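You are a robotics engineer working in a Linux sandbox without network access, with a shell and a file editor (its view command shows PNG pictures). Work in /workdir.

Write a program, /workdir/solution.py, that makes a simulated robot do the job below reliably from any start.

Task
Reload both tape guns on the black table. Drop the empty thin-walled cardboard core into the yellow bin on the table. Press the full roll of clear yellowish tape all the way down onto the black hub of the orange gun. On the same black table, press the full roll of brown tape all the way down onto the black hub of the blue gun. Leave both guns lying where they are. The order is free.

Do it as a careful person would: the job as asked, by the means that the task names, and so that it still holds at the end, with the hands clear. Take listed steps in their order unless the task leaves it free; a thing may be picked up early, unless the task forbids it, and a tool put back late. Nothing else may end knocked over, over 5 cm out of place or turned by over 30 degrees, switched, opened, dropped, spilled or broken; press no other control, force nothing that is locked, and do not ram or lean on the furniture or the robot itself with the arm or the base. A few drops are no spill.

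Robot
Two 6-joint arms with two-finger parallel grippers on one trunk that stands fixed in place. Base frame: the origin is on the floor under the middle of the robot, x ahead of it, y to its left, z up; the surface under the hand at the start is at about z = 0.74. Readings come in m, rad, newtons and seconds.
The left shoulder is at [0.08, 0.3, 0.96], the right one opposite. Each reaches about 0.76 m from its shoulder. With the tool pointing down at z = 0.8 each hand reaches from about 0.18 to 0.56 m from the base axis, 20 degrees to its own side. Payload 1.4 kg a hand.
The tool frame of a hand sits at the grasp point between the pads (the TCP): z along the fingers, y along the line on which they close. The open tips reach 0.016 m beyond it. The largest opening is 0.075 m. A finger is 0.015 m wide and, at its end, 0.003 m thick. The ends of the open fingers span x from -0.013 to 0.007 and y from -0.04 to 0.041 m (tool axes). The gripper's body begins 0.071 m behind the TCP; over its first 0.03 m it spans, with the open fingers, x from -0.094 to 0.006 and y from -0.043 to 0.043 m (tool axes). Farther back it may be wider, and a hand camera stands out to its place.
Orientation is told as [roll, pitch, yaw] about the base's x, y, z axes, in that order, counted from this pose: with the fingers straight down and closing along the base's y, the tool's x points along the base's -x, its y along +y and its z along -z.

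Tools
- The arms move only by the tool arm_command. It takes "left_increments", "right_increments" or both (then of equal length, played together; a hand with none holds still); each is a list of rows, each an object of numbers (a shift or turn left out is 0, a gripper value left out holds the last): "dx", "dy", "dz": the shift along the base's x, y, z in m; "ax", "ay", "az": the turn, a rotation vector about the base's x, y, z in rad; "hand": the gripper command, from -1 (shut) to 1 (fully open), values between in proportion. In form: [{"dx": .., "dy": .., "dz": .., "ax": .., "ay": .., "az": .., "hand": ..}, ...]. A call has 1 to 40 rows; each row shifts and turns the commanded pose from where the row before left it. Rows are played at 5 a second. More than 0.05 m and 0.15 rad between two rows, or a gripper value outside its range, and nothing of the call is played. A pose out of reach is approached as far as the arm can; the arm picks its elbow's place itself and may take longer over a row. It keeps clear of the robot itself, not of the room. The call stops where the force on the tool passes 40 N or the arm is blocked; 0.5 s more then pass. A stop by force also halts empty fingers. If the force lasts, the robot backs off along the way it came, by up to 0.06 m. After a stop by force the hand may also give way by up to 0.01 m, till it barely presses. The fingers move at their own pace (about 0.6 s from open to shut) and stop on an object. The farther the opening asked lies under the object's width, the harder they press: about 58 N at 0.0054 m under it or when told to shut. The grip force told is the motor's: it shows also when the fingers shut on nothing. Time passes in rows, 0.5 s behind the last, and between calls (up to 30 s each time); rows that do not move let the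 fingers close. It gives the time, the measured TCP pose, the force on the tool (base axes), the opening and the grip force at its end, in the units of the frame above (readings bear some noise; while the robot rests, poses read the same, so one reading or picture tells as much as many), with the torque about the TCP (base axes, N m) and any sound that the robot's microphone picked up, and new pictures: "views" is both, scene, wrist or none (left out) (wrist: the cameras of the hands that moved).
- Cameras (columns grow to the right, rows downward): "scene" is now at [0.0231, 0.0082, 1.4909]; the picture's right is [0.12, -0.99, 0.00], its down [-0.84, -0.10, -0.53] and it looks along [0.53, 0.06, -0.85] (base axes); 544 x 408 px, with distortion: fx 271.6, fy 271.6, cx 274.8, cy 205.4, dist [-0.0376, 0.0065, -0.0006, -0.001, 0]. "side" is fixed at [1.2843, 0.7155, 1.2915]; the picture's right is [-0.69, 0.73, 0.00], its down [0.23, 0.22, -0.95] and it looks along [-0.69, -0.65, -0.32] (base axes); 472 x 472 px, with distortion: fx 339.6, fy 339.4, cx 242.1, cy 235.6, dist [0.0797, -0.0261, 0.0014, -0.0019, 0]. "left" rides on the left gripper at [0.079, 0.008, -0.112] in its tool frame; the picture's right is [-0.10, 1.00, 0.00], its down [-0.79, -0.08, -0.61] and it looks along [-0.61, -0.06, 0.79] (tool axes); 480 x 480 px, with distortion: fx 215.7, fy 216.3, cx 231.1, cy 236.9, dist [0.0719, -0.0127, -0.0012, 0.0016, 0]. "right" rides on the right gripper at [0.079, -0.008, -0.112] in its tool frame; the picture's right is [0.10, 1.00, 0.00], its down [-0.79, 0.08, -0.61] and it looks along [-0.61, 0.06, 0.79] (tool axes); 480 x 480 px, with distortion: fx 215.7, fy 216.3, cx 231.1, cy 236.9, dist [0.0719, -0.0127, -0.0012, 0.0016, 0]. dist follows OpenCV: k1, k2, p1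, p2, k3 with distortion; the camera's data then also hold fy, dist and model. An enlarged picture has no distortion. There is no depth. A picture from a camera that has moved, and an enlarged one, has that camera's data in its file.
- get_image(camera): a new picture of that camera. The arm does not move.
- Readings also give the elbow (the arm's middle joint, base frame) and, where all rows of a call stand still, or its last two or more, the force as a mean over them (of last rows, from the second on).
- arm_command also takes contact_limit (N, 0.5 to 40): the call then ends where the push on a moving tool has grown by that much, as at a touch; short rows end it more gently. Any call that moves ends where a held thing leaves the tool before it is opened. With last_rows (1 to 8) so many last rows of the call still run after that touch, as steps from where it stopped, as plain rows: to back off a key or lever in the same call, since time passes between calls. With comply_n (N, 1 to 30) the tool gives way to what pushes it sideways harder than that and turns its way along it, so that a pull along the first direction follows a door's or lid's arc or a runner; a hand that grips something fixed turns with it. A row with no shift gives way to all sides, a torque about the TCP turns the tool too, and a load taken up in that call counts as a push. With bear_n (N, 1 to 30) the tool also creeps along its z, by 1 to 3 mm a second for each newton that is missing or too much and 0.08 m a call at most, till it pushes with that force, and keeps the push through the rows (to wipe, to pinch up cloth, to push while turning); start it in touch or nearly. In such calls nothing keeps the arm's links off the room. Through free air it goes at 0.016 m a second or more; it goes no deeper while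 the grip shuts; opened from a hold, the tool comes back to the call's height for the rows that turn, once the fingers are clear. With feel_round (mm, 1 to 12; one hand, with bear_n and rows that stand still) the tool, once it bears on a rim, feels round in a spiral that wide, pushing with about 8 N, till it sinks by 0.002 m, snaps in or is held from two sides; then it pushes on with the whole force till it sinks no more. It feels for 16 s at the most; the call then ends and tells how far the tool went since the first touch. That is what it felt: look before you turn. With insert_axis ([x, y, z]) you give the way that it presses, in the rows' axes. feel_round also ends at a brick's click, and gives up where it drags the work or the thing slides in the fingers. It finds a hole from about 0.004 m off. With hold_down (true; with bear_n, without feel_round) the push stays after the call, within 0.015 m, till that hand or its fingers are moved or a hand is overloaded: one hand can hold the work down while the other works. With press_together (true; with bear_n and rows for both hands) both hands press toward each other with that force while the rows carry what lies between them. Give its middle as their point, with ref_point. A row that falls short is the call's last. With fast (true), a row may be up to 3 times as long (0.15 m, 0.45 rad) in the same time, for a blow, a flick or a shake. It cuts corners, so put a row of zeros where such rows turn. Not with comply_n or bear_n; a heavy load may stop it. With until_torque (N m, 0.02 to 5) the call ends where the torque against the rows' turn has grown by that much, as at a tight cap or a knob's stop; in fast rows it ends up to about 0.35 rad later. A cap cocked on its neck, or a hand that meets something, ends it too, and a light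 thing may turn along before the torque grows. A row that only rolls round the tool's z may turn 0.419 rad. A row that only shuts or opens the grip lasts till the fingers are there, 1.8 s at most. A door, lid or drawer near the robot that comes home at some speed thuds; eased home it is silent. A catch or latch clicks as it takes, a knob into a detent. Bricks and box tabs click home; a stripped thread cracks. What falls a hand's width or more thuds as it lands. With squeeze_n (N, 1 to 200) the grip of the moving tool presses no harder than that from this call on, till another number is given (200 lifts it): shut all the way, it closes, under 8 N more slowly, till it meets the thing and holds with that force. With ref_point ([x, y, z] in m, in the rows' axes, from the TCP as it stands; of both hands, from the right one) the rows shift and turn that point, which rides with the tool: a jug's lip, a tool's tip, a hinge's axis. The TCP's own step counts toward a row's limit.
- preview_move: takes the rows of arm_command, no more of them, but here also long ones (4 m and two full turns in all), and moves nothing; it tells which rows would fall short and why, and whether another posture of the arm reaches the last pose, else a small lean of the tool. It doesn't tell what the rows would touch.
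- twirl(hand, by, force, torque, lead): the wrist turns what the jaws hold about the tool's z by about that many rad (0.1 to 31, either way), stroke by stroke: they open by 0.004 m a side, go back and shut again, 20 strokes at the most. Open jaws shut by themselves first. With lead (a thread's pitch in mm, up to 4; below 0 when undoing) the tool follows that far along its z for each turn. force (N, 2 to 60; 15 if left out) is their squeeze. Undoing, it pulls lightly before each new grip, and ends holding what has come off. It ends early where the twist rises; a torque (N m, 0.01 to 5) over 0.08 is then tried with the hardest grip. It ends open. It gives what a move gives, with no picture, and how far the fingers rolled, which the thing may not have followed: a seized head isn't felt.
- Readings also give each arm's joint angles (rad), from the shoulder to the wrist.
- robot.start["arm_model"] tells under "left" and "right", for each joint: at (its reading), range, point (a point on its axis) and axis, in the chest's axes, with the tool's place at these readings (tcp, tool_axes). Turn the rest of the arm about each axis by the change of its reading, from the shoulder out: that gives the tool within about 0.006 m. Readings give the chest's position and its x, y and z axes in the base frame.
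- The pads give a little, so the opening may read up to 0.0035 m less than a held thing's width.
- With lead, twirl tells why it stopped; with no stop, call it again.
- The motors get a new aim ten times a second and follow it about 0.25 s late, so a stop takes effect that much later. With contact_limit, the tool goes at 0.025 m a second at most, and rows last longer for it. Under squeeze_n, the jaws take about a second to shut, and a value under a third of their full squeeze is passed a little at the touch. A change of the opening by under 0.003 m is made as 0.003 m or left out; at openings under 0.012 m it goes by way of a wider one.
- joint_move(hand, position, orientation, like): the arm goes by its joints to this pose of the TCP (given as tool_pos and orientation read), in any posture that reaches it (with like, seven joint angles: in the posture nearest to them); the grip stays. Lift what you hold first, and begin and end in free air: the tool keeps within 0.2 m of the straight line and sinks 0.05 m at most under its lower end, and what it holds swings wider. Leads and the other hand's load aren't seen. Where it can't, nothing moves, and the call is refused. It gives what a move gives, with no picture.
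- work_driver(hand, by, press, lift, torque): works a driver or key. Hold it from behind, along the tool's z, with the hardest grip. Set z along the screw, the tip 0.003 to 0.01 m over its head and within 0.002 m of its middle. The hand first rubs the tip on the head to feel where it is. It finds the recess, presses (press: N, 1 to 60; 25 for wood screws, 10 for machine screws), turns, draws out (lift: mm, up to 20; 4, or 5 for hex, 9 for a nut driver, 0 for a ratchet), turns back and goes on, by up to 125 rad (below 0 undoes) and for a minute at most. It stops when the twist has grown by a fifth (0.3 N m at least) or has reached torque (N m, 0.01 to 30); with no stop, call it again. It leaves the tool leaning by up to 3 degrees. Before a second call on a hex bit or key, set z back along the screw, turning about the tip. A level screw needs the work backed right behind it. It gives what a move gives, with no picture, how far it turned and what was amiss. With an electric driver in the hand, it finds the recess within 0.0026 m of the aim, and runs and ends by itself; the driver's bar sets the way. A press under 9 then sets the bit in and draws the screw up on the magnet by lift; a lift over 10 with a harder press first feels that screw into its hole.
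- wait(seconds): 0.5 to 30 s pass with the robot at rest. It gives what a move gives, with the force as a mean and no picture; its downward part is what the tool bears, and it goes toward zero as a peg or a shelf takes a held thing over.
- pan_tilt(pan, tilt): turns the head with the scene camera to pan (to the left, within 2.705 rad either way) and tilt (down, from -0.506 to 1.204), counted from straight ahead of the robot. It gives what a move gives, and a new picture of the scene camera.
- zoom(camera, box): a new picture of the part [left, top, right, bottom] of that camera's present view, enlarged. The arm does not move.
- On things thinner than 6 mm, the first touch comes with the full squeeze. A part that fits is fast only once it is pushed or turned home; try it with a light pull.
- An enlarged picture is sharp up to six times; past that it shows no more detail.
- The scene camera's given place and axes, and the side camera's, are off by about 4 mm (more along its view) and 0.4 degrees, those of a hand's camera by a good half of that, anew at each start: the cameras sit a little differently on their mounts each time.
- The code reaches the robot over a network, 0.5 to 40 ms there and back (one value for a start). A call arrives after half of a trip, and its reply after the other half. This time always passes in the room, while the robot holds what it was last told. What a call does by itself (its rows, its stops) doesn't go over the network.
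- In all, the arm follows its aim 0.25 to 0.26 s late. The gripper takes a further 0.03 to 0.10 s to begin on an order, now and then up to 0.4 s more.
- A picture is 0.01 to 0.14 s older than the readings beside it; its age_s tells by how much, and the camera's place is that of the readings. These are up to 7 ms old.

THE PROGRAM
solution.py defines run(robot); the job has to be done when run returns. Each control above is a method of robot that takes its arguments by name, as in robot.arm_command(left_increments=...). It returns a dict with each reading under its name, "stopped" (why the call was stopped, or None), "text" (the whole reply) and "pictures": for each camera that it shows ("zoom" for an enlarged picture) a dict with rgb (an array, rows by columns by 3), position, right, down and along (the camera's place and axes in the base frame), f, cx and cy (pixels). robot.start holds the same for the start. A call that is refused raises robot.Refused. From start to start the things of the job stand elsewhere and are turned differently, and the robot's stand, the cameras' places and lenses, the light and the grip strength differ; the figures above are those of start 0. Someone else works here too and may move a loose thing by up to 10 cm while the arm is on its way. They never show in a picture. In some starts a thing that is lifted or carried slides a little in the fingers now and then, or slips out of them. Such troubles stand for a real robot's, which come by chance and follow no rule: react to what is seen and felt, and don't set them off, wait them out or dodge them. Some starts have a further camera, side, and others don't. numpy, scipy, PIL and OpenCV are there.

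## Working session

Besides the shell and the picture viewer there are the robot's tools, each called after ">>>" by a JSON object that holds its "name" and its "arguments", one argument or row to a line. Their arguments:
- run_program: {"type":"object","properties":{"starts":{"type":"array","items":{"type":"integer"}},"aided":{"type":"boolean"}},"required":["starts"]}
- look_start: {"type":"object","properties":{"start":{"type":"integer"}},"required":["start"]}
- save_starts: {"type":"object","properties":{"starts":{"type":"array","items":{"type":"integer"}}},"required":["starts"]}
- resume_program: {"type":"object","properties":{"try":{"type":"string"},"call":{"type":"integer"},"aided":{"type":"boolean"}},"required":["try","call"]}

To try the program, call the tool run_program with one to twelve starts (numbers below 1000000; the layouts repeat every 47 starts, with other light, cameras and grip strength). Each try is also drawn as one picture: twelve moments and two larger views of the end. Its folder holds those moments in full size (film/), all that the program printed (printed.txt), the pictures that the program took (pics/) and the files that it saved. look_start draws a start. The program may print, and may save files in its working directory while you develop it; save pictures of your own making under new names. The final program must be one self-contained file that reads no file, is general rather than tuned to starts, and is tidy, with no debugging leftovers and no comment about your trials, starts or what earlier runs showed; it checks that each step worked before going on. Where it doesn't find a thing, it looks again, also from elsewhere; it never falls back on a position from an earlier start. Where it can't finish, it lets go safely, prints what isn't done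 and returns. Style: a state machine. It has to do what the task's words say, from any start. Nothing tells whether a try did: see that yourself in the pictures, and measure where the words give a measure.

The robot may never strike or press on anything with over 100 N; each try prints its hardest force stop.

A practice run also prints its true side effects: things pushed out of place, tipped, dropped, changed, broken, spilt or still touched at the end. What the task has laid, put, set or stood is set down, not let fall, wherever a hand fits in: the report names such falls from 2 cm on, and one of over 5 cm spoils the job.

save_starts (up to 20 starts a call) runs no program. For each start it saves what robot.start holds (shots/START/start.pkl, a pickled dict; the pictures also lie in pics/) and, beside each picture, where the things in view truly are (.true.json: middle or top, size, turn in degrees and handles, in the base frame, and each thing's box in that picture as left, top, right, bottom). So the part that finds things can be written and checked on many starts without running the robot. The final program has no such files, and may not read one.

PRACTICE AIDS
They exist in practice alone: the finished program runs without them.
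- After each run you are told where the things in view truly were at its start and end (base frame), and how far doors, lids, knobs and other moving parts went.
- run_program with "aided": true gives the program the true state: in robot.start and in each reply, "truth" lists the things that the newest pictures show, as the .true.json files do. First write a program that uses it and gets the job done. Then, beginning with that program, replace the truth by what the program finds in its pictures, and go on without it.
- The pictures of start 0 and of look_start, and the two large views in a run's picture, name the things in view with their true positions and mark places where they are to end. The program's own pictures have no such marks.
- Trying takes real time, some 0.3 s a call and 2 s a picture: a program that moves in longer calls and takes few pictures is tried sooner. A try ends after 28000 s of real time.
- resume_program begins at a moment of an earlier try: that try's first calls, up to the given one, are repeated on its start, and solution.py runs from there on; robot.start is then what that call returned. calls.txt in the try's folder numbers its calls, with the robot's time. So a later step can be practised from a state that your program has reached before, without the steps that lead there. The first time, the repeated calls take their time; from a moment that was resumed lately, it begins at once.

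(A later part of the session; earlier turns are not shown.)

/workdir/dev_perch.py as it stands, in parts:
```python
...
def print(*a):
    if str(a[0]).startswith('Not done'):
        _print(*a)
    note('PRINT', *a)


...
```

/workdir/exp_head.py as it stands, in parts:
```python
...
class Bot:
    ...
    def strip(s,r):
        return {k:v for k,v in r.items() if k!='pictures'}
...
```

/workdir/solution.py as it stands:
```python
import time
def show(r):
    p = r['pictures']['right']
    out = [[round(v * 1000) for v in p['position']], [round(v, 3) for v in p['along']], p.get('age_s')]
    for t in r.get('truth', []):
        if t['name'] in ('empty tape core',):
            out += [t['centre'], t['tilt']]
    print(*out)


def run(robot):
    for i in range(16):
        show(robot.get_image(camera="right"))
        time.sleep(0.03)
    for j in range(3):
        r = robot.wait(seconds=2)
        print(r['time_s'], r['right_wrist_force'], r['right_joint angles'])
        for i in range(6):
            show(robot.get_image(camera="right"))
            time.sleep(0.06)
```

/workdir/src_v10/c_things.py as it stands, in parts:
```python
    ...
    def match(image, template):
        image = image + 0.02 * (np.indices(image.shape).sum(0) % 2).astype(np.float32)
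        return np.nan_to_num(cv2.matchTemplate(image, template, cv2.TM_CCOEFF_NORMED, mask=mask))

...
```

>>> {"name": "resume_program", "arguments": {
  "try": "046_start581218",
  "call": 22,
  "aided": true
}}

```text
start 581218: the program ran to its end; ended at 47 s after 37 calls; force stops 0; side effects: spent core is still touched; picture: runs/047_start581218/film.png
truly, at the start (base frame, m): empty tape core middle [0.252, -0.164, 0.776], turned -144.0 degrees; parts bin middle [0.736, -0.426, 0.802], turned -71.0 degrees; clear tape roll middle [0.45, -0.379, 0.776], turned -90.0 degrees; orange tape gun hub top [0.447, -0.178, 0.746], turned -90.0 degrees; brown tape stock roll middle [0.449, 0.332, 0.776], turned -148.0 degrees; blue tape gun hub top [0.51, 0.07, 0.747], turned -90.0 degrees; orange gun wiper middle [0.446, -0.296, 0.782], turned to 0.0 degrees (shut -20.0, open 50.0); orange gun brake knob middle [0.447, -0.178, 0.823], turned to 0.0 degrees (shut 0.0, open 180.0); orange gun roller middle [0.511, -0.276, 0.782], turned to -0.0 degrees (shut 0.0, open 360.0); orange gun hub middle [0.447, -0.179, 0.777], turned to -0.0 degrees (shut 0.0, open 360.0); orange gun tape guide middle [0.538, -0.258, 0.786], turned to -0.2 degrees (shut 0.0, open 38.0); orange gun hub spring middle [0.465, -0.147, 0.778], slid to -0.0 (shut 0.0, open 0.004); orange tape gun middle [0.537, -0.216, 0.782], turned -90.0 degrees; blue gun hub spring middle [0.528, 0.101, 0.778], slid to -0.0 (shut 0.0, open 0.004); blue gun brake knob middle [0.51, 0.07, 0.823], turned to 0.0 degrees (shut 0.0, open 180.0); blue gun hub middle [0.51, 0.07, 0.777], turned to -0.1 degrees (shut 0.0, open 360.0)
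truly, at the end (base frame, m): empty tape core middle [0.686, -0.409, 0.94], turned 146.0 degrees; parts bin middle [0.736, -0.426, 0.802], turned -71.0 degrees; clear tape roll middle [0.45, -0.379, 0.776], turned -90.0 degrees; orange tape gun hub top [0.447, -0.178, 0.746], turned -90.0 degrees; brown tape stock roll middle [0.449, 0.332, 0.776], turned -148.0 degrees; blue tape gun hub top [0.51, 0.07, 0.747], turned -90.0 degrees; orange gun tape guide middle [0.538, -0.258, 0.786], turned to -0.2 degrees (shut 0.0, open 38.0); orange gun roller middle [0.511, -0.276, 0.782], turned to -0.0 degrees (shut 0.0, open 360.0); orange gun wiper middle [0.446, -0.296, 0.782], turned to 0.0 degrees (shut -20.0, open 50.0); orange tape gun middle [0.537, -0.216, 0.782], turned -90.0 degrees; orange gun brake knob middle [0.447, -0.178, 0.823], turned to 0.0 degrees (shut 0.0, open 180.0); orange gun hub middle [0.447, -0.179, 0.777], turned to -0.0 degrees (shut 0.0, open 360.0); orange gun hub spring middle [0.465, -0.147, 0.778], slid to -0.0 (shut 0.0, open 0.004)
truly, parts that move: orange gun wiper turns from -20 (shut) to 50 (open) degrees: 0 at the start, 0 to 0 on the way, 0 at the end; orange gun brake knob turns from 0 (shut) to 180 (open) degrees: 0 at the start, 0 to 0 on the way, 0 at the end; orange gun roller turns from 0 (shut) to 360 (open) degrees: -0 at the start, -0 to -0 on the way, -0 at the end; orange gun hub turns from 0 (shut) to 360 (open) degrees: -0 at the start, -0 to -0 on the way, -0 at the end; orange gun tape guide turns from 0 (shut) to 38 (open) degrees: -0.2 at the start, -0.2 to -0.2 on the way, -0.2 at the end; orange gun hub spring slides from 0 (shut) to 4 (open) mm: -0 at the start, -0 to -0 on the way, -0 at the end; blue gun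 hub spring slides from 0 (shut) to 4 (open) mm: -0 at the start, -0 to -0 on the way, -0 at the end; blue gun brake knob turns from 0 (shut) to 180 (open) degrees: 0 at the start, 0 to 0 on the way, 0 at the end
(0.145)] 0.041 [0.682, -0.407, 0.924] 17
[556, -497, 991] [np.float64(0.972), np.float64(0.184), np.float64(0.145)] 0.035 [0.682, -0.407, 0.926] 17
[556, -497, 991] [np.float64(0.972), np.float64(0.184), np.float64(0.145)] 0.038 [0.683, -0.407, 0.929] 18
[556, -497, 991] [np.float64(0.972), np.float64(0.184), np.float64(0.145)] 0.032 [0.683, -0.407, 0.931] 18
40.5 [-12.9, 5.1, -3.4] [-0.356, 0.942, 0.0, 0.658, 0.532, 1.145, -0.239]
[557, -497, 993] [np.float64(0.971), np.float64(0.184), np.float64(0.152)] 0.032 [0.686, -0.408, 0.941] 19
[557, -497, 993] [np.float64(0.971), np.float64(0.184), np.float64(0.152)] 0.022 [0.686, -0.408, 0.941] 19
[557, -497, 993] [np.float64(0.971), np.float64(0.184), np.float64(0.152)] 0.022 [0.686, -0.409, 0.941] 19
[557, -497, 993] [np.float64(0.971), np.float64(0.184), np.float64(0.152)] 0.046 [0.686, -0.409, 0.941] 19
[557, -497, 993] [np.float64(0.971), np.float64(0.184), np.float64(0.152)] 0.036 [0.686, -0.409, 0.941] 19
[557, -497, 993] [np.float64(0.971), np.float64(0.184), np.float64(0.152)] 0.037 [0.686, -0.409, 0.941] 19
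43.6 [-12.7, 4.3, -2.9] [-0.356, 0.942, 0.0, 0.656, 0.532, 1.145, -0.239]
[557, -498, 993] [np.float64(0.971), np.float64(0.184), np.float64(0.152)] 0.033 [0.686, -0.409, 0.941] 19
[557, -498, 993] [np.float64(0.971), np.float64(0.184), np.float64(0.152)] 0.047 [0.686, -0.409, 0.941] 19
[557, -498, 993] [np.float64(0.971), np.float64(0.184), np.float64(0.152)] 0.037 [0.686, -0.409, 0.941] 19
[557, -498, 993] [np.float64(0.971), np.float64(0.184), np.float64(0.152)] 0.028 [0.686, -0.409, 0.941] 19
[557, -498, 993] [np.float64(0.971), np.float64(0.184), np.float64(0.152)] 0.018 [0.686, -0.409, 0.94] 19
[557, -498, 993] [np.float64(0.971), np.float64(0.184), np.float64(0.152)] 0.018 [0.686, -0.409, 0.94] 19
46.6 [-12.3, 5.4, -3.8] [-0.358, 0.944, 0.0, 0.656, 0.532, 1.145, -0.239]
[558, -498, 993] [np.float64(0.971), np.float64(0.184), np.float64(0.152)] 0.038 [0.686, -0.409, 0.94] 19
[558, -498, 993] [np.float64(0.971), np.float64(0.184), np.float64(0.152)] 0.039 [0.686, -0.409, 0.94] 19
[558, -498, 993] [np.float64(0.971), np.float64(0.184), np.float64(0.152)] 0.029 [0.686, -0.409, 0.94] 19
[558, -498, 993] [np.float64(0.971), np.float64(0.184), np.float64(0.152)] 0.029 [0.686, -0.409, 0.94] 19
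[558, -498, 993] [np.float64(0.971), np.float64(0.184), np.float64(0.152)] 0.02 [0.686, -0.409, 0.94] 19
[558, -498, 993] [np.float64(0.971), np.float64(0.184), np.float64(0.152)] 0.02 [0.686, -0.409, 0.94] 19
```

```bash
cd /workdir; cp solution_v10.py.bak solution.py; cat > /tmp/t4.py <<'E'
import pickle,glob,sys,re
import numpy as np
np.set_printoptions(suppress=True,precision=2,linewidth=200)
for d in sorted(glob.glob('/workdir/runs/046_*'))+['/workdir/runs/045_start581218']:
    L=pickle.load(open(d+'/log.pkl','rb'))
    T=open(d+'/log.txt').read().split('\n')
    i=[k for k,l in enumerate(T) if '===== DROP' in l][0]
    print('---',d[-16:])
    n=0
    for l in T[i+1:]:
        if '=====' in l: break
        m=re.match(r'\s*# (\d+) arm_command',l)
        if m:
            r=L[int(m[1])-1][2]
            print('  ',m[1],r['right_tool_pos'],r['right_wrist_force'],r['right_wrist_torque'],r['right_joint angles'],'STOP' if r['stopped'] else '')
        if 'drop shift' in l: print('       ',l.strip()[:50])
E
python3 /tmp/t4.py
```

```text
--- runs/046_start16
   23 [0.696, -0.4683, 0.9946] [-7.3, 2.8, -3.4] [-0.07, -0.01, 0.03] [-0.314, 0.906, 0.0, 0.777, 0.436, 1.312, -0.136] 
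        # drop shift [ -1.2 -12.5  34.9] sink 0.09 aim [-3
   28 [0.6898, -0.4834, 0.9838] [4.9, -1.3, -2.3] [0.05, 0.05, 0.0] [-0.34, 0.977, 0.0, 0.646, 0.56, 1.307, -0.148] STOP
--- runs/046_start19
   22 [0.7697, -0.3875, 0.9717] [1.0, -0.4, -0.2] [-0.04, 0.1, 0.07] [-0.145, 1.098, 0.0, 0.644, 0.194, 1.466, -0.031] 
        # drop shift [-0.5 -1.8 -1.8] sink 0.08 aim [ 28.7
   26 [0.7766, -0.3901, 0.958] [-3.5, -0.3, 0.6] [0.0, 0.06, 0.05] [-0.145, 1.129, 0.0, 0.654, 0.126, 1.473, -0.035] 
        # drop shift [ 1.  -2.9 -3.6] sink 0.08 aim [ 28.7
   28 [0.7766, -0.3922, 0.9189] [-0.6, -0.3, 0.7] [0.0, 0.07, -0.01] [-0.148, 1.15, 0.0, 0.768, -0.002, 1.471, -0.035] 
        # drop shift [ 0.3 -4.9 -3.2] sink 0.08 aim [ 28.7
   30 [0.7765, -0.3931, 0.8847] [0.8, -0.3, 0.1] [0.03, 0.08, 0.0] [-0.15, 1.19, 0.0, 0.819, -0.087, 1.471, -0.035] 
   31 [0.7764, -0.3934, 0.8846] [-2.7, 0.7, 0.2] [0.0, 0.1, 0.02] [-0.15, 1.19, 0.0, 0.819, -0.089, 1.471, -0.035] 
   32 [0.7764, -0.3936, 0.8845] [-2.5, 0.8, 0.3] [0.01, 0.06, -0.01] [-0.15, 1.19, 0.0, 0.819, -0.089, 1.471, -0.035] 
   33 [0.7755, -0.3936, 0.8837] [-3.1, 1.3, -0.6] [-0.01, -0.04, -0.01] [-0.15, 1.19, 0.0, 0.815, -0.079, 1.471, -0.035] 
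   34 [0.7753, -0.3933, 0.8903] [-0.1, -0.3, -2.3] [0.04, -0.03, 0.0] [-0.15, 1.19, 0.0, 0.777, -0.019, 1.471, -0.035] 
   35 [0.7778, -0.3943, 0.9688] [1.7, 0.5, -1.7] [0.0, -0.09, -0.03] [-0.152, 1.154, 0.0, 0.567, 0.19, 1.47, -0.038] 
--- runs/046_start22
   41 [0.7841, -0.3499, 1.0199] [-1.0, 0.6, 1.0] [-0.03, 0.1, 0.03] [-0.051, 1.026, 0.0, 0.749, -0.023, 1.653, 0.012] 
        # drop shift [ 15.    1.7 -26.9] sink 0.105 aim [-
   45 [0.8001, -0.35, 0.9622] [3.3, 0.5, 1.3] [-0.04, 0.16, 0.08] [-0.049, 1.162, 0.0, 0.71, -0.117, 1.656, 0.019] 
        # drop shift [ 15.3   3.2 -25.9] sink 0.105 aim [-
   47 [0.803, -0.348, 0.9313] [-1.6, -0.6, 1.6] [-0.02, 0.07, 0.06] [-0.045, 1.203, 0.0, 0.768, -0.234, 1.656, 0.017] 
        # drop shift [ 16.9   4.6 -28.6] sink 0.105 aim [-
   49 [0.8031, -0.3468, 0.8778] [-2.8, -0.8, 2.7] [0.01, 0.09, 0.02] [-0.044, 1.292, 0.0, 0.805, -0.353, 1.658, 0.017] 
   50 [0.8032, -0.3468, 0.8778] [-3.7, 0.7, 0.9] [0.01, 0.11, 0.04] [-0.045, 1.292, 0.0, 0.801, -0.351, 1.658, 0.017] 
   51 [0.8033, -0.3468, 0.8778] [-4.2, 0.4, 1.1] [-0.02, 0.05, 0.01] [-0.045, 1.293, 0.0, 0.801, -0.351, 1.658, 0.017] 
   52 [0.8029, -0.3459, 0.877] [1.3, -0.4, -0.5] [-0.01, -0.02, 0.04] [-0.044, 1.292, 0.0, 0.803, -0.346, 1.658, 0.017] 
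   53 [0.802, -0.3471, 0.8891] [-0.7, 0.2, -1.9] [-0.04, -0.05, 0.01] [-0.045, 1.264, 0.0, 0.803, -0.311, 1.656, 0.017] 
   54 [0.8071, -0.3469, 0.9917] [14.7, -1.3, -0.2] [-0.01, 0.13, 0.01] [-0.045, 1.206, 0.0, 0.534, -0.016, 1.658, 0.017] 
--- runs/046_start23
   22 [0.7933, -0.3066, 0.9985] [-9.7, 0.8, -1.9] [-0.02, 0.01, 0.03] [-0.026, 1.084, 0.0, 0.719, -0.049, 1.492, -0.016] 
        # drop shift [-10.7  -1.1   8. ] sink 0.09 aim [ 2
   26 [0.7882, -0.307, 0.959] [10.5, -0.8, -2.2] [0.0, 0.13, 0.04] [-0.024, 1.08, 0.0, 0.852, -0.143, 1.499, -0.016] 
        # drop shift [-10.2  -1.6   9.5] sink 0.09 aim [ 2
   28 [0.7885, -0.3076, 0.9638] [9.1, -0.7, -0.1] [-0.02, 0.08, 0.01] [-0.026, 1.056, 0.0, 0.946, -0.286, 1.497, -0.007] 
        # drop shift [-10.7  -2.5   9. ] sink 0.09 aim [ 2
   30 [0.7844, -0.3067, 0.9359] [-8.6, 0.1, 1.7] [0.02, -0.03, -0.02] [-0.026, 1.072, 0.0, 1.028, -0.384, 1.494, -0.009] 
   31 [0.7845, -0.3071, 0.9364] [1.4, -0.4, 0.8] [0.0, 0.06, -0.01] [-0.026, 1.072, 0.0, 1.028, -0.386, 1.494, -0.009] 
   32 [0.7844, -0.3071, 0.9363] [-3.5, 0.1, 2.1] [-0.01, 0.02, 0.0] [-0.026, 1.072, 0.0, 1.028, -0.386, 1.494, -0.009] 
   33 [0.7833, -0.3071, 0.9333] [0.3, -0.2, -0.6] [0.03, 0.04, -0.03] [-0.026, 1.07, 0.0, 1.028, -0.367, 1.494, -0.01] 
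   34 [0.7842, -0.3074, 0.9435] [1.0, -0.1, -2.3] [-0.03, -0.05, -0.03] [-0.028, 1.061, 0.0, 1.007, -0.34, 1.494, -0.009] 
   35 [0.7873, -0.3077, 1.0339] [-2.9, 0.5, -1.6] [-0.02, -0.04, 0.02] [-0.028, 1.005, 0.0, 0.775, -0.08, 1.494, -0.009] 
--- runs/046_start24
   22 [0.7448, -0.3821, 1.0181] [-3.6, 1.0, -0.7] [-0.06, 0.08, 0.0] [-0.161, 0.927, 0.0, 0.787, 0.22, 1.377, -0.077] 
        # drop shift [-1.6 -1.2 -5.1] sink 0.085 aim [-30.
   26 [0.75, -0.3872, 0.9976] [0.8, 0.1, 1.3] [-0.03, 0.08, 0.02] [-0.168, 0.942, 0.0, 0.852, 0.12, 1.375, -0.073] 
        # drop shift [-2.1 -1.4 -4.9] sink 0.085 aim [-30.
   28 [0.7484, -0.3882, 0.9604] [-1.4, 0.3, 1.2] [-0.03, 0.07, -0.04] [-0.169, 0.949, 0.0, 0.981, -0.009, 1.377, -0.068] 
        # drop shift [-1.8 -1.4 -5.7] sink 0.085 aim [-30.
   30 [0.7482, -0.3877, 0.9233] [-1.2, 0.7, 0.2] [0.0, 0.09, 0.03] [-0.169, 0.988, 0.0, 1.056, -0.113, 1.377, -0.068] 
   31 [0.7484, -0.3876, 0.9237] [-2.3, 0.9, 0.3] [-0.04, 0.02, 0.0] [-0.169, 0.988, 0.0, 1.056, -0.115, 1.377, -0.068] 
   32 [0.7484, -0.3879, 0.9236] [-1.6, 1.1, 0.7] [-0.01, 0.01, -0.01] [-0.169, 0.988, 0.0, 1.056, -0.115, 1.377, -0.068] 
   33 [0.7466, -0.3878, 0.9215] [-3.7, 0.8, -0.3] [0.0, -0.06, 0.02] [-0.169, 0.986, 0.0, 1.052, -0.098, 1.377, -0.068] 
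   34 [0.7481, -0.3876, 0.9323] [2.7, -0.8, -1.5] [0.02, 0.01, 0.02] [-0.169, 0.983, 0.0, 1.014, -0.054, 1.377, -0.068] 
   35 [0.7503, -0.3876, 1.0102] [-0.8, -0.2, -2.3] [0.0, -0.05, 0.0] [-0.168, 0.955, 0.0, 0.773, 0.192, 1.377, -0.068] 
--- runs/046_start41
   22 [0.7991, -0.2866, 1.0289] [4.0, 0.2, 1.3] [-0.05, 0.14, 0.01] [0.007, 1.038, 0.0, 0.86, -0.333, 1.522, -0.002] 
        # drop shift [-0.7 -4.9  4.6] sink 0.1 aim [ 15.6 
   26 [0.8006, -0.2963, 1.0027] [-0.7, 0.8, 1.4] [-0.06, 0.05, -0.02] [-0.005, 1.07, 0.0, 0.899, -0.398, 1.525, 0.0] 
        # drop shift [-0.3 -5.2  4. ] sink 0.1 aim [ 15.6 
   28 [0.7996, -0.2967, 0.966] [-0.9, 0.3, 1.9] [-0.08, 0.09, 0.02] [-0.005, 1.11, 0.0, 0.972, -0.511, 1.525, 0.0] 
        # drop shift [-0.1 -5.4  4.1] sink 0.1 aim [ 15.6 
   30 [0.8008, -0.2972, 0.9174] [-2.8, -0.1, 2.7] [-0.06, 0.07, -0.01] [-0.007, 1.201, 0.0, 0.981, -0.602, 1.524, 0.002] 
   31 [0.8011, -0.297, 0.9183] [-3.5, 1.1, 1.1] [-0.06, 0.07, 0.03] [-0.009, 1.201, 0.0, 0.981, -0.606, 1.517, 0.0] 
   32 [0.8013, -0.2972, 0.9202] [-2.2, 0.4, 1.4] [-0.04, 0.11, -0.01] [-0.009, 1.201, 0.0, 0.981, -0.614, 1.517, 0.0] 
   33 [0.8012, -0.2974, 0.9195] [-1.9, 0.4, -1.2] [-0.06, -0.04, -0.02] [-0.009, 1.201, 0.0, 0.981, -0.607, 1.517, 0.0] 
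   34 [0.8005, -0.2974, 0.9298] [-0.4, 1.0, -2.3] [-0.02, -0.02, 0.02] [-0.009, 1.173, 0.0, 0.979, -0.564, 1.517, 0.002] 
   35 [0.8034, -0.2973, 1.02] [0.6, 0.5, -2.6] [-0.01, -0.08, -0.03] [-0.009, 1.072, 0.0, 0.833, -0.339, 1.517, 0.003] 
--- /046_start581218
   22 [0.6928, -0.4724, 1.0142] [-14.6, 6.6, -4.6] [-0.01, -0.09, 0.03] [-0.356, 0.937, 0.0, 0.66, 0.518, 1.145, -0.239] 
        # drop shift [ 18.4 -18.5  44.4] sink 0.09 aim [-3
   27 [0.6878, -0.4733, 0.9732] [13.8, -6.1, 1.2] [0.09, 0.15, -0.07] [-0.361, 0.993, 0.0, 0.656, 0.565, 1.143, -0.239] STOP
--- /runs/046_start9
   22 [0.6969, -0.4127, 1.0059] [4.4, -0.6, 2.3] [-0.03, 0.08, 0.07] [-0.183, 0.792, 0.0, 0.949, 0.346, 1.536, -0.019] 
        # drop shift [ 3.1 -4.7  4.8] sink 0.13 aim [ 15.2
   26 [0.7005, -0.4216, 0.9824] [2.6, 0.0, 2.4] [-0.03, 0.09, 0.02] [-0.195, 0.822, 0.0, 0.984, 0.286, 1.532, -0.019] 
        # drop shift [ 5.3 -6.   3.2] sink 0.13 aim [ 15.2
   28 [0.7025, -0.4243, 0.9287] [0.8, 0.6, 0.9] [-0.02, 0.09, -0.03] [-0.199, 0.859, 0.0, 1.134, 0.098, 1.532, -0.019] 
        # drop shift [ 3.1 -5.2  4.5] sink 0.13 aim [ 15.2
   30 [0.7014, -0.4231, 0.8759] [0.2, 0.1, 1.7] [0.03, 0.11, -0.04] [-0.201, 0.92, 0.0, 1.236, -0.061, 1.524, -0.024] 
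   31 [0.7022, -0.4235, 0.8764] [0.9, 1.2, 1.5] [0.0, 0.07, -0.08] [-0.201, 0.922, 0.0, 1.239, -0.07, 1.522, -0.026] 
   32 [0.7022, -0.4232, 0.8762] [-0.6, 0.5, 0.7] [0.05, 0.0, 0.01] [-0.199, 0.922, 0.0, 1.239, -0.07, 1.524, -0.026] 
   33 [0.7004, -0.422, 0.8748] [-1.3, 0.6, 0.1] [0.04, 0.0, 0.02] [-0.199, 0.92, 0.0, 1.234, -0.049, 1.525, -0.026] 
   34 [0.7014, -0.4233, 0.8811] [0.1, 0.2, -2.2] [0.01, -0.08, 0.02] [-0.201, 0.918, 0.0, 1.208, -0.016, 1.518, -0.03] 
   35 [0.7052, -0.4238, 1.0198] [-1.8, 0.3, -1.7] [0.01, -0.07, -0.05] [-0.201, 0.843, 0.0, 0.819, 0.405, 1.52, -0.028] 
--- /045_start581218
   39 [0.681, -0.4669, 0.9571] [8.9, -1.8, -0.2] [0.02, 0.1, -0.01] [-0.281, 0.819, 0.0, 1.063, 0.257, 1.487, -0.049] 
        # drop shift [0. 0. 0.] sink 0.08 aim [-34.3  -0.3
   43 [0.6817, -0.4683, 0.9352] [7.4, -2.0, 0.6] [-0.01, 0.08, 0.0] [-0.284, 0.806, 0.0, 1.203, 0.084, 1.482, -0.045] 
   44 [0.6844, -0.4712, 0.9168] [1.2, 1.2, 1.7] [0.05, 0.05, 0.01] [-0.286, 0.824, 0.0, 1.278, -0.047, 1.482, -0.047] 
   45 [0.6843, -0.4719, 0.9167] [-1.0, 1.5, 1.8] [0.02, 0.07, -0.03] [-0.288, 0.824, 0.0, 1.279, -0.051, 1.482, -0.047] 
   46 [0.6842, -0.4719, 0.9154] [-0.6, 0.9, 1.8] [0.02, 0.07, -0.05] [-0.288, 0.824, 0.0, 1.283, -0.052, 1.482, -0.049] 
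   47 [0.6819, -0.471, 0.914] [-2.0, -0.1, -0.4] [-0.02, -0.04, -0.02] [-0.288, 0.822, 0.0, 1.283, -0.037, 1.484, -0.049] 
   48 [0.6829, -0.4711, 0.927] [-0.4, 0.8, -2.2] [0.0, -0.03, -0.01] [-0.288, 0.813, 0.0, 1.237, 0.023, 1.484, -0.051] 
   49 [0.6864, -0.4728, 0.9999] [-2.3, 1.4, -2.0] [-0.05, -0.12, -0.01] [-0.288, 0.768, 0.0, 1.052, 0.218, 1.482, -0.049] 
```

```bash
cd /workdir; cat > /tmp/t5.py <<'E'
import pickle,glob,sys,re
import numpy as np
np.set_printoptions(suppress=True,precision=1,linewidth=200)
L=pickle.load(open(sys.argv[1]+'/log.pkl','rb'))
for n,(name,k,r) in enumerate(L,1):
    if name=='arm_command' and n>=int(sys.argv[2]) and n<=int(sys.argv[3]):
        rows=k['right_increments']
        tot=np.array([[x.get(a,0) for a in ('dx','dy','dz','ax','ay','az')] for x in rows]).sum(0)*1000
        print(n,len(rows),tot,r['right_tool_pos'],r['right_orientation'],r['right_wrist_force'],[r['right_joint angles'][i] for i in (1,3,4)],'STOP' if r['stopped'] else '')
E
python3 /tmp/t5.py runs/046_start16 15 74
```

```text
15 4 [ -0.4   3.5 -29.5  12.4 -14.3  -9.9] [0.2865, -0.1613, 0.8332] [-0.202, -0.696, 1.351] [0.3, -2.6, 1.9] [-0.201, 2.761, -0.035] 
16 2 [-2.1 -1.2 -3.7 -5.6 14.4 -6.7] [0.2839, -0.162, 0.8287] [-0.192, -0.689, 1.337] [-0.2, -1.3, 2.1] [-0.19, 2.773, -0.049] 
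18 4 [0. 0. 0. 0. 0. 0.] [0.2839, -0.1626, 0.8275] [-0.187, -0.688, 1.333] [-0.3, -0.2, 1.1] [-0.185, 2.773, -0.051] 
19 2 [ 0.  0. 10.  0.  0.  0.] [0.2785, -0.1647, 0.8315] [-0.162, -0.674, 1.319] [-0.4, -0.4, -4.0] [-0.216, 2.759, 0.017] 
20 3 [  5.4   2.1  16.    8.9 -22.2  -1.5] [0.2854, -0.1628, 0.8481] [-0.194, -0.689, 1.333] [0.5, 0.1, -3.9] [-0.269, 2.726, 0.073] 
21 3 [-1.5  0.2 29.4  0.2  5.5  4.4] [0.2838, -0.1627, 0.8768] [-0.19, -0.69, 1.331] [0.7, -0.5, -2.3] [-0.365, 2.649, 0.248] 
23 35 [  412.2  -312.2   119.2   321.8  -223.6 -1213.5] [0.696, -0.4683, 0.9946] [0.031, -1.042, -0.05] [-7.3, 2.8, -3.4] [0.906, 0.777, 0.436] 
28 4 [ -1.5 -16.4  21.6 -15.8  -4.6  -4.5] [0.6898, -0.4834, 0.9838] [0.049, -0.983, -0.082] [4.9, -1.3, -2.3] [0.977, 0.646, 0.56] STOP
29 2 [ 0.  0. 10.  0.  0.  0.] [0.6844, -0.4811, 0.9663] [0.066, -0.934, -0.096] [12.5, -4.9, 2.2] [0.986, 0.663, 0.581] STOP
30 2 [ 0.  0. 10.  0.  0.  0.] [0.6798, -0.4796, 0.9605] [0.075, -0.909, -0.103] [-24.4, 8.8, -10.6] [0.983, 0.681, 0.595] 
31 3 [ -0.5   0.3  25.   -7.9 -24.3  -0.2] [0.6732, -0.4798, 0.9414] [0.087, -0.857, -0.117] [7.1, -1.8, -0.8] [1.002, 0.688, 0.621] STOP
32 2 [ 0.  0. 10.  0.  0.  0.] [0.6727, -0.4789, 0.9463] [0.087, -0.855, -0.117] [-17.5, 6.2, -7.8] [1.002, 0.667, 0.644] 
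33 3 [ 0.  -0.7 15.  -0.2 -2.   0. ] [0.6616, -0.4763, 0.9285] [0.103, -0.787, -0.131] [7.1, -2.6, -0.1] [1.012, 0.679, 0.689] STOP
34 2 [ 0.  0. 10.  0.  0.  0.] [0.6616, -0.4762, 0.94] [0.1, -0.799, -0.129] [-10.8, 4.0, -5.3] [0.998, 0.665, 0.703] 
35 2 [-1.1  0.3  8.3  3.6 11.6  0.1] [0.6479, -0.4725, 0.9129] [0.12, -0.71, -0.147] [-2.6, 1.7, -4.5] [1.023, 0.682, 0.754] STOP
36 2 [ 0.  0. 10.  0.  0.  0.] [0.6438, -0.4715, 0.914] [0.124, -0.689, -0.148] [9.6, -3.5, 1.5] [1.025, 0.665, 0.789] STOP
37 2 [ 0.  0. 10.  0.  0.  0.] [0.6405, -0.4701, 0.9259] [0.122, -0.696, -0.147] [-24.2, 9.6, -9.1] [0.993, 0.681, 0.799] 
38 2 [-1.   0.1  7.9  2.6  6.7  0.3] [0.6369, -0.4697, 0.9143] [0.129, -0.667, -0.152] [14.0, -5.9, 1.0] [1.009, 0.684, 0.81] STOP
39 2 [ 0.  0. 10.  0.  0.  0.] [0.6354, -0.4684, 0.9278] [0.126, -0.677, -0.15] [-18.4, 7.6, -7.4] [0.99, 0.67, 0.833] 
40 2 [-0.1 -0.7  6.2  3.8  9.5 -0.1] [0.6259, -0.4646, 0.9039] [0.14, -0.604, -0.159] [2.7, -1.0, -1.7] [1.023, 0.674, 0.871] STOP
41 2 [ 0.  0. 10.  0.  0.  0.] [0.6185, -0.4629, 0.9023] [0.145, -0.572, -0.162] [14.4, -5.1, 0.8] [1.019, 0.675, 0.904] STOP
42 2 [ 0.  0. 10.  0.  0.  0.] [0.6173, -0.4621, 0.9227] [0.141, -0.595, -0.16] [-20.2, 7.1, -6.7] [0.984, 0.667, 0.923] 
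43 2 [-1.1  0.  -0.7  7.  22.2  0.2] [0.6091, -0.4605, 0.9037] [0.152, -0.54, -0.168] [3.3, -1.2, -1.8] [1.007, 0.682, 0.942] STOP
44 2 [ 0.  0. 10.  0.  0.  0.] [0.6047, -0.4593, 0.8953] [0.157, -0.51, -0.171] [10.5, -5.1, 0.2] [1.023, 0.675, 0.963] STOP
45 2 [ 0.  0. 10.  0.  0.  0.] [0.6001, -0.4587, 0.8999] [0.16, -0.498, -0.173] [-26.2, 10.9, -9.9] [1.011, 0.675, 0.988] 
46 3 [  2.9  -0.   15.1  -4.6 -11.4   0.6] [0.5884, -0.4533, 0.8865] [0.175, -0.435, -0.176] [6.2, -2.4, -0.3] [1.023, 0.693, 1.025] STOP
47 2 [ 0.  0. 10.  0.  0.  0.] [0.5879, -0.4536, 0.8866] [0.176, -0.429, -0.178] [-11.5, 5.2, -6.7] [1.031, 0.672, 1.042] 
48 3 [ 0.4  0.4 19.9 -2.  -5.7  1.6] [0.5805, -0.4501, 0.8772] [0.183, -0.387, -0.18] [5.6, -2.3, -1.6] [1.04, 0.688, 1.059] STOP
49 2 [ 0.  0. 10.  0.  0.  0.] [0.5756, -0.4485, 0.8767] [0.189, -0.365, -0.182] [-19.4, 7.7, -9.0] [1.042, 0.682, 1.086] 
50 3 [  3.9  -1.3  20.3  -9.5 -20.6  -0.2] [0.5739, -0.449, 0.8683] [0.192, -0.351, -0.185] [-2.5, 1.0, -2.2] [1.056, 0.688, 1.08] STOP
51 2 [ 0.  0. 10.  0.  0.  0.] [0.5737, -0.4483, 0.8726] [0.19, -0.354, -0.183] [-24.3, 9.0, -9.0] [1.047, 0.686, 1.086] 
52 3 [-0.1 -0.6 15.6  2.4  2.6 -1.3] [0.5786, -0.4506, 0.8703] [0.187, -0.375, -0.183] [14.2, -5.3, 0.2] [1.045, 0.702, 1.052] STOP
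53 2 [ 0.  0. 10.  0.  0.  0.] [0.5753, -0.4502, 0.8754] [0.19, -0.363, -0.185] [-16.5, 7.2, -5.7] [1.049, 0.674, 1.089] 
54 3 [  3.3  -0.4  14.9  -4.9 -11.3   0.9] [0.5762, -0.4498, 0.8729] [0.192, -0.367, -0.185] [-5.2, 1.8, -2.7] [1.047, 0.691, 1.072] STOP
55 2 [ 0.  0. 10.  0.  0.  0.] [0.5721, -0.448, 0.8629] [0.197, -0.335, -0.188] [13.8, -5.4, 0.9] [1.068, 0.682, 1.089] STOP
56 2 [ 0.  0. 10.  0.  0.  0.] [0.5723, -0.4482, 0.8734] [0.195, -0.347, -0.187] [-5.5, 1.8, -3.2] [1.051, 0.675, 1.101] 
57 2 [-0.2  0.2  9.5  4.1 11.4 -0.3] [0.5832, -0.4518, 0.8749] [0.194, -0.396, -0.187] [9.2, -4.0, -0.8] [1.051, 0.679, 1.049] STOP
58 2 [ 0.  0. 10.  0.  0.  0.] [0.5763, -0.4494, 0.8666] [0.199, -0.356, -0.188] [9.1, -4.2, 0.2] [1.068, 0.672, 1.08] STOP
59 2 [ 0.  0. 10.  0.  0.  0.] [0.5742, -0.4491, 0.8671] [0.199, -0.354, -0.188] [14.8, -5.7, 0.2] [1.052, 0.7, 1.07] STOP
60 2 [ 0.  0. 10.  0.  0.  0.] [0.5745, -0.4502, 0.8807] [0.196, -0.37, -0.19] [-32.6, 13.2, -11.9] [1.031, 0.689, 1.084] 
61 2 [-0.3  1.1  6.4  5.8 15.2  3.1] [0.5759, -0.4489, 0.8693] [0.199, -0.36, -0.188] [13.4, -5.4, 0.8] [1.054, 0.688, 1.073] STOP
62 2 [ 0.  0. 10.  0.  0.  0.] [0.5759, -0.4494, 0.8764] [0.197, -0.363, -0.188] [-4.1, 1.8, -4.1] [1.054, 0.663, 1.096] 
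63 2 [ 0.   0.5 12.9  2.4  2.6  0.7] [0.5778, -0.4493, 0.8692] [0.2, -0.365, -0.188] [5.0, -2.1, -1.8] [1.061, 0.677, 1.073] STOP
64 2 [ 0.  0. 10.  0.  0.  0.] [0.5726, -0.4484, 0.8694] [0.203, -0.347, -0.192] [-23.0, 9.2, -10.6] [1.051, 0.696, 1.082] 
65 3 [  3.3  -0.2  19.5  -6.2 -17.1   3. ] [0.5756, -0.4483, 0.867] [0.203, -0.356, -0.19] [3.4, -0.6, 0.0] [1.058, 0.691, 1.07] STOP
66 2 [ 0.  0. 10.  0.  0.  0.] [0.5748, -0.4483, 0.8692] [0.204, -0.351, -0.19] [-5.7, 1.9, -4.8] [1.065, 0.667, 1.093] 
67 3 [ 0.8  0.  17.8 -1.9 -4.7 -0.3] [0.5767, -0.449, 0.8664] [0.202, -0.358, -0.19] [-0.7, 0.4, -0.8] [1.066, 0.675, 1.075] STOP
68 2 [ 0.  0. 10.  0.  0.  0.] [0.5723, -0.4468, 0.8679] [0.206, -0.346, -0.19] [-34.2, 13.4, -11.8] [1.051, 0.702, 1.079] 
69 3 [  2.4  -1.5  18.2  -6.  -11.1  -1.4] [0.571, -0.4468, 0.8569] [0.209, -0.323, -0.192] [13.7, -5.7, 1.6] [1.08, 0.681, 1.091] STOP
70 2 [ 0.  0. 10.  0.  0.  0.] [0.576, -0.4486, 0.876] [0.202, -0.363, -0.19] [-9.1, 2.6, -3.4] [1.052, 0.667, 1.093] 
71 2 [-5.   1.8  0.9 14.1 38.   0.4] [0.5769, -0.4486, 0.8602] [0.211, -0.351, -0.195] [5.2, -1.8, -1.0] [1.08, 0.675, 1.07] STOP
72 2 [ 0.  0. 10.  0.  0.  0.] [0.5699, -0.4465, 0.8538] [0.217, -0.316, -0.198] [13.8, -4.8, 0.1] [1.086, 0.686, 1.089] STOP
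73 2 [ 0.  0. 10.  0.  0.  0.] [0.5737, -0.448, 0.8675] [0.211, -0.344, -0.196] [-5.4, 2.1, -2.7] [1.066, 0.67, 1.094] 
74 2 [-3.8  1.5  6.3 11.  26.3 -0.1] [0.575, -0.4489, 0.854] [0.215, -0.337, -0.199] [3.8, -2.1, -2.4] [1.089, 0.684, 1.066] STOP
```

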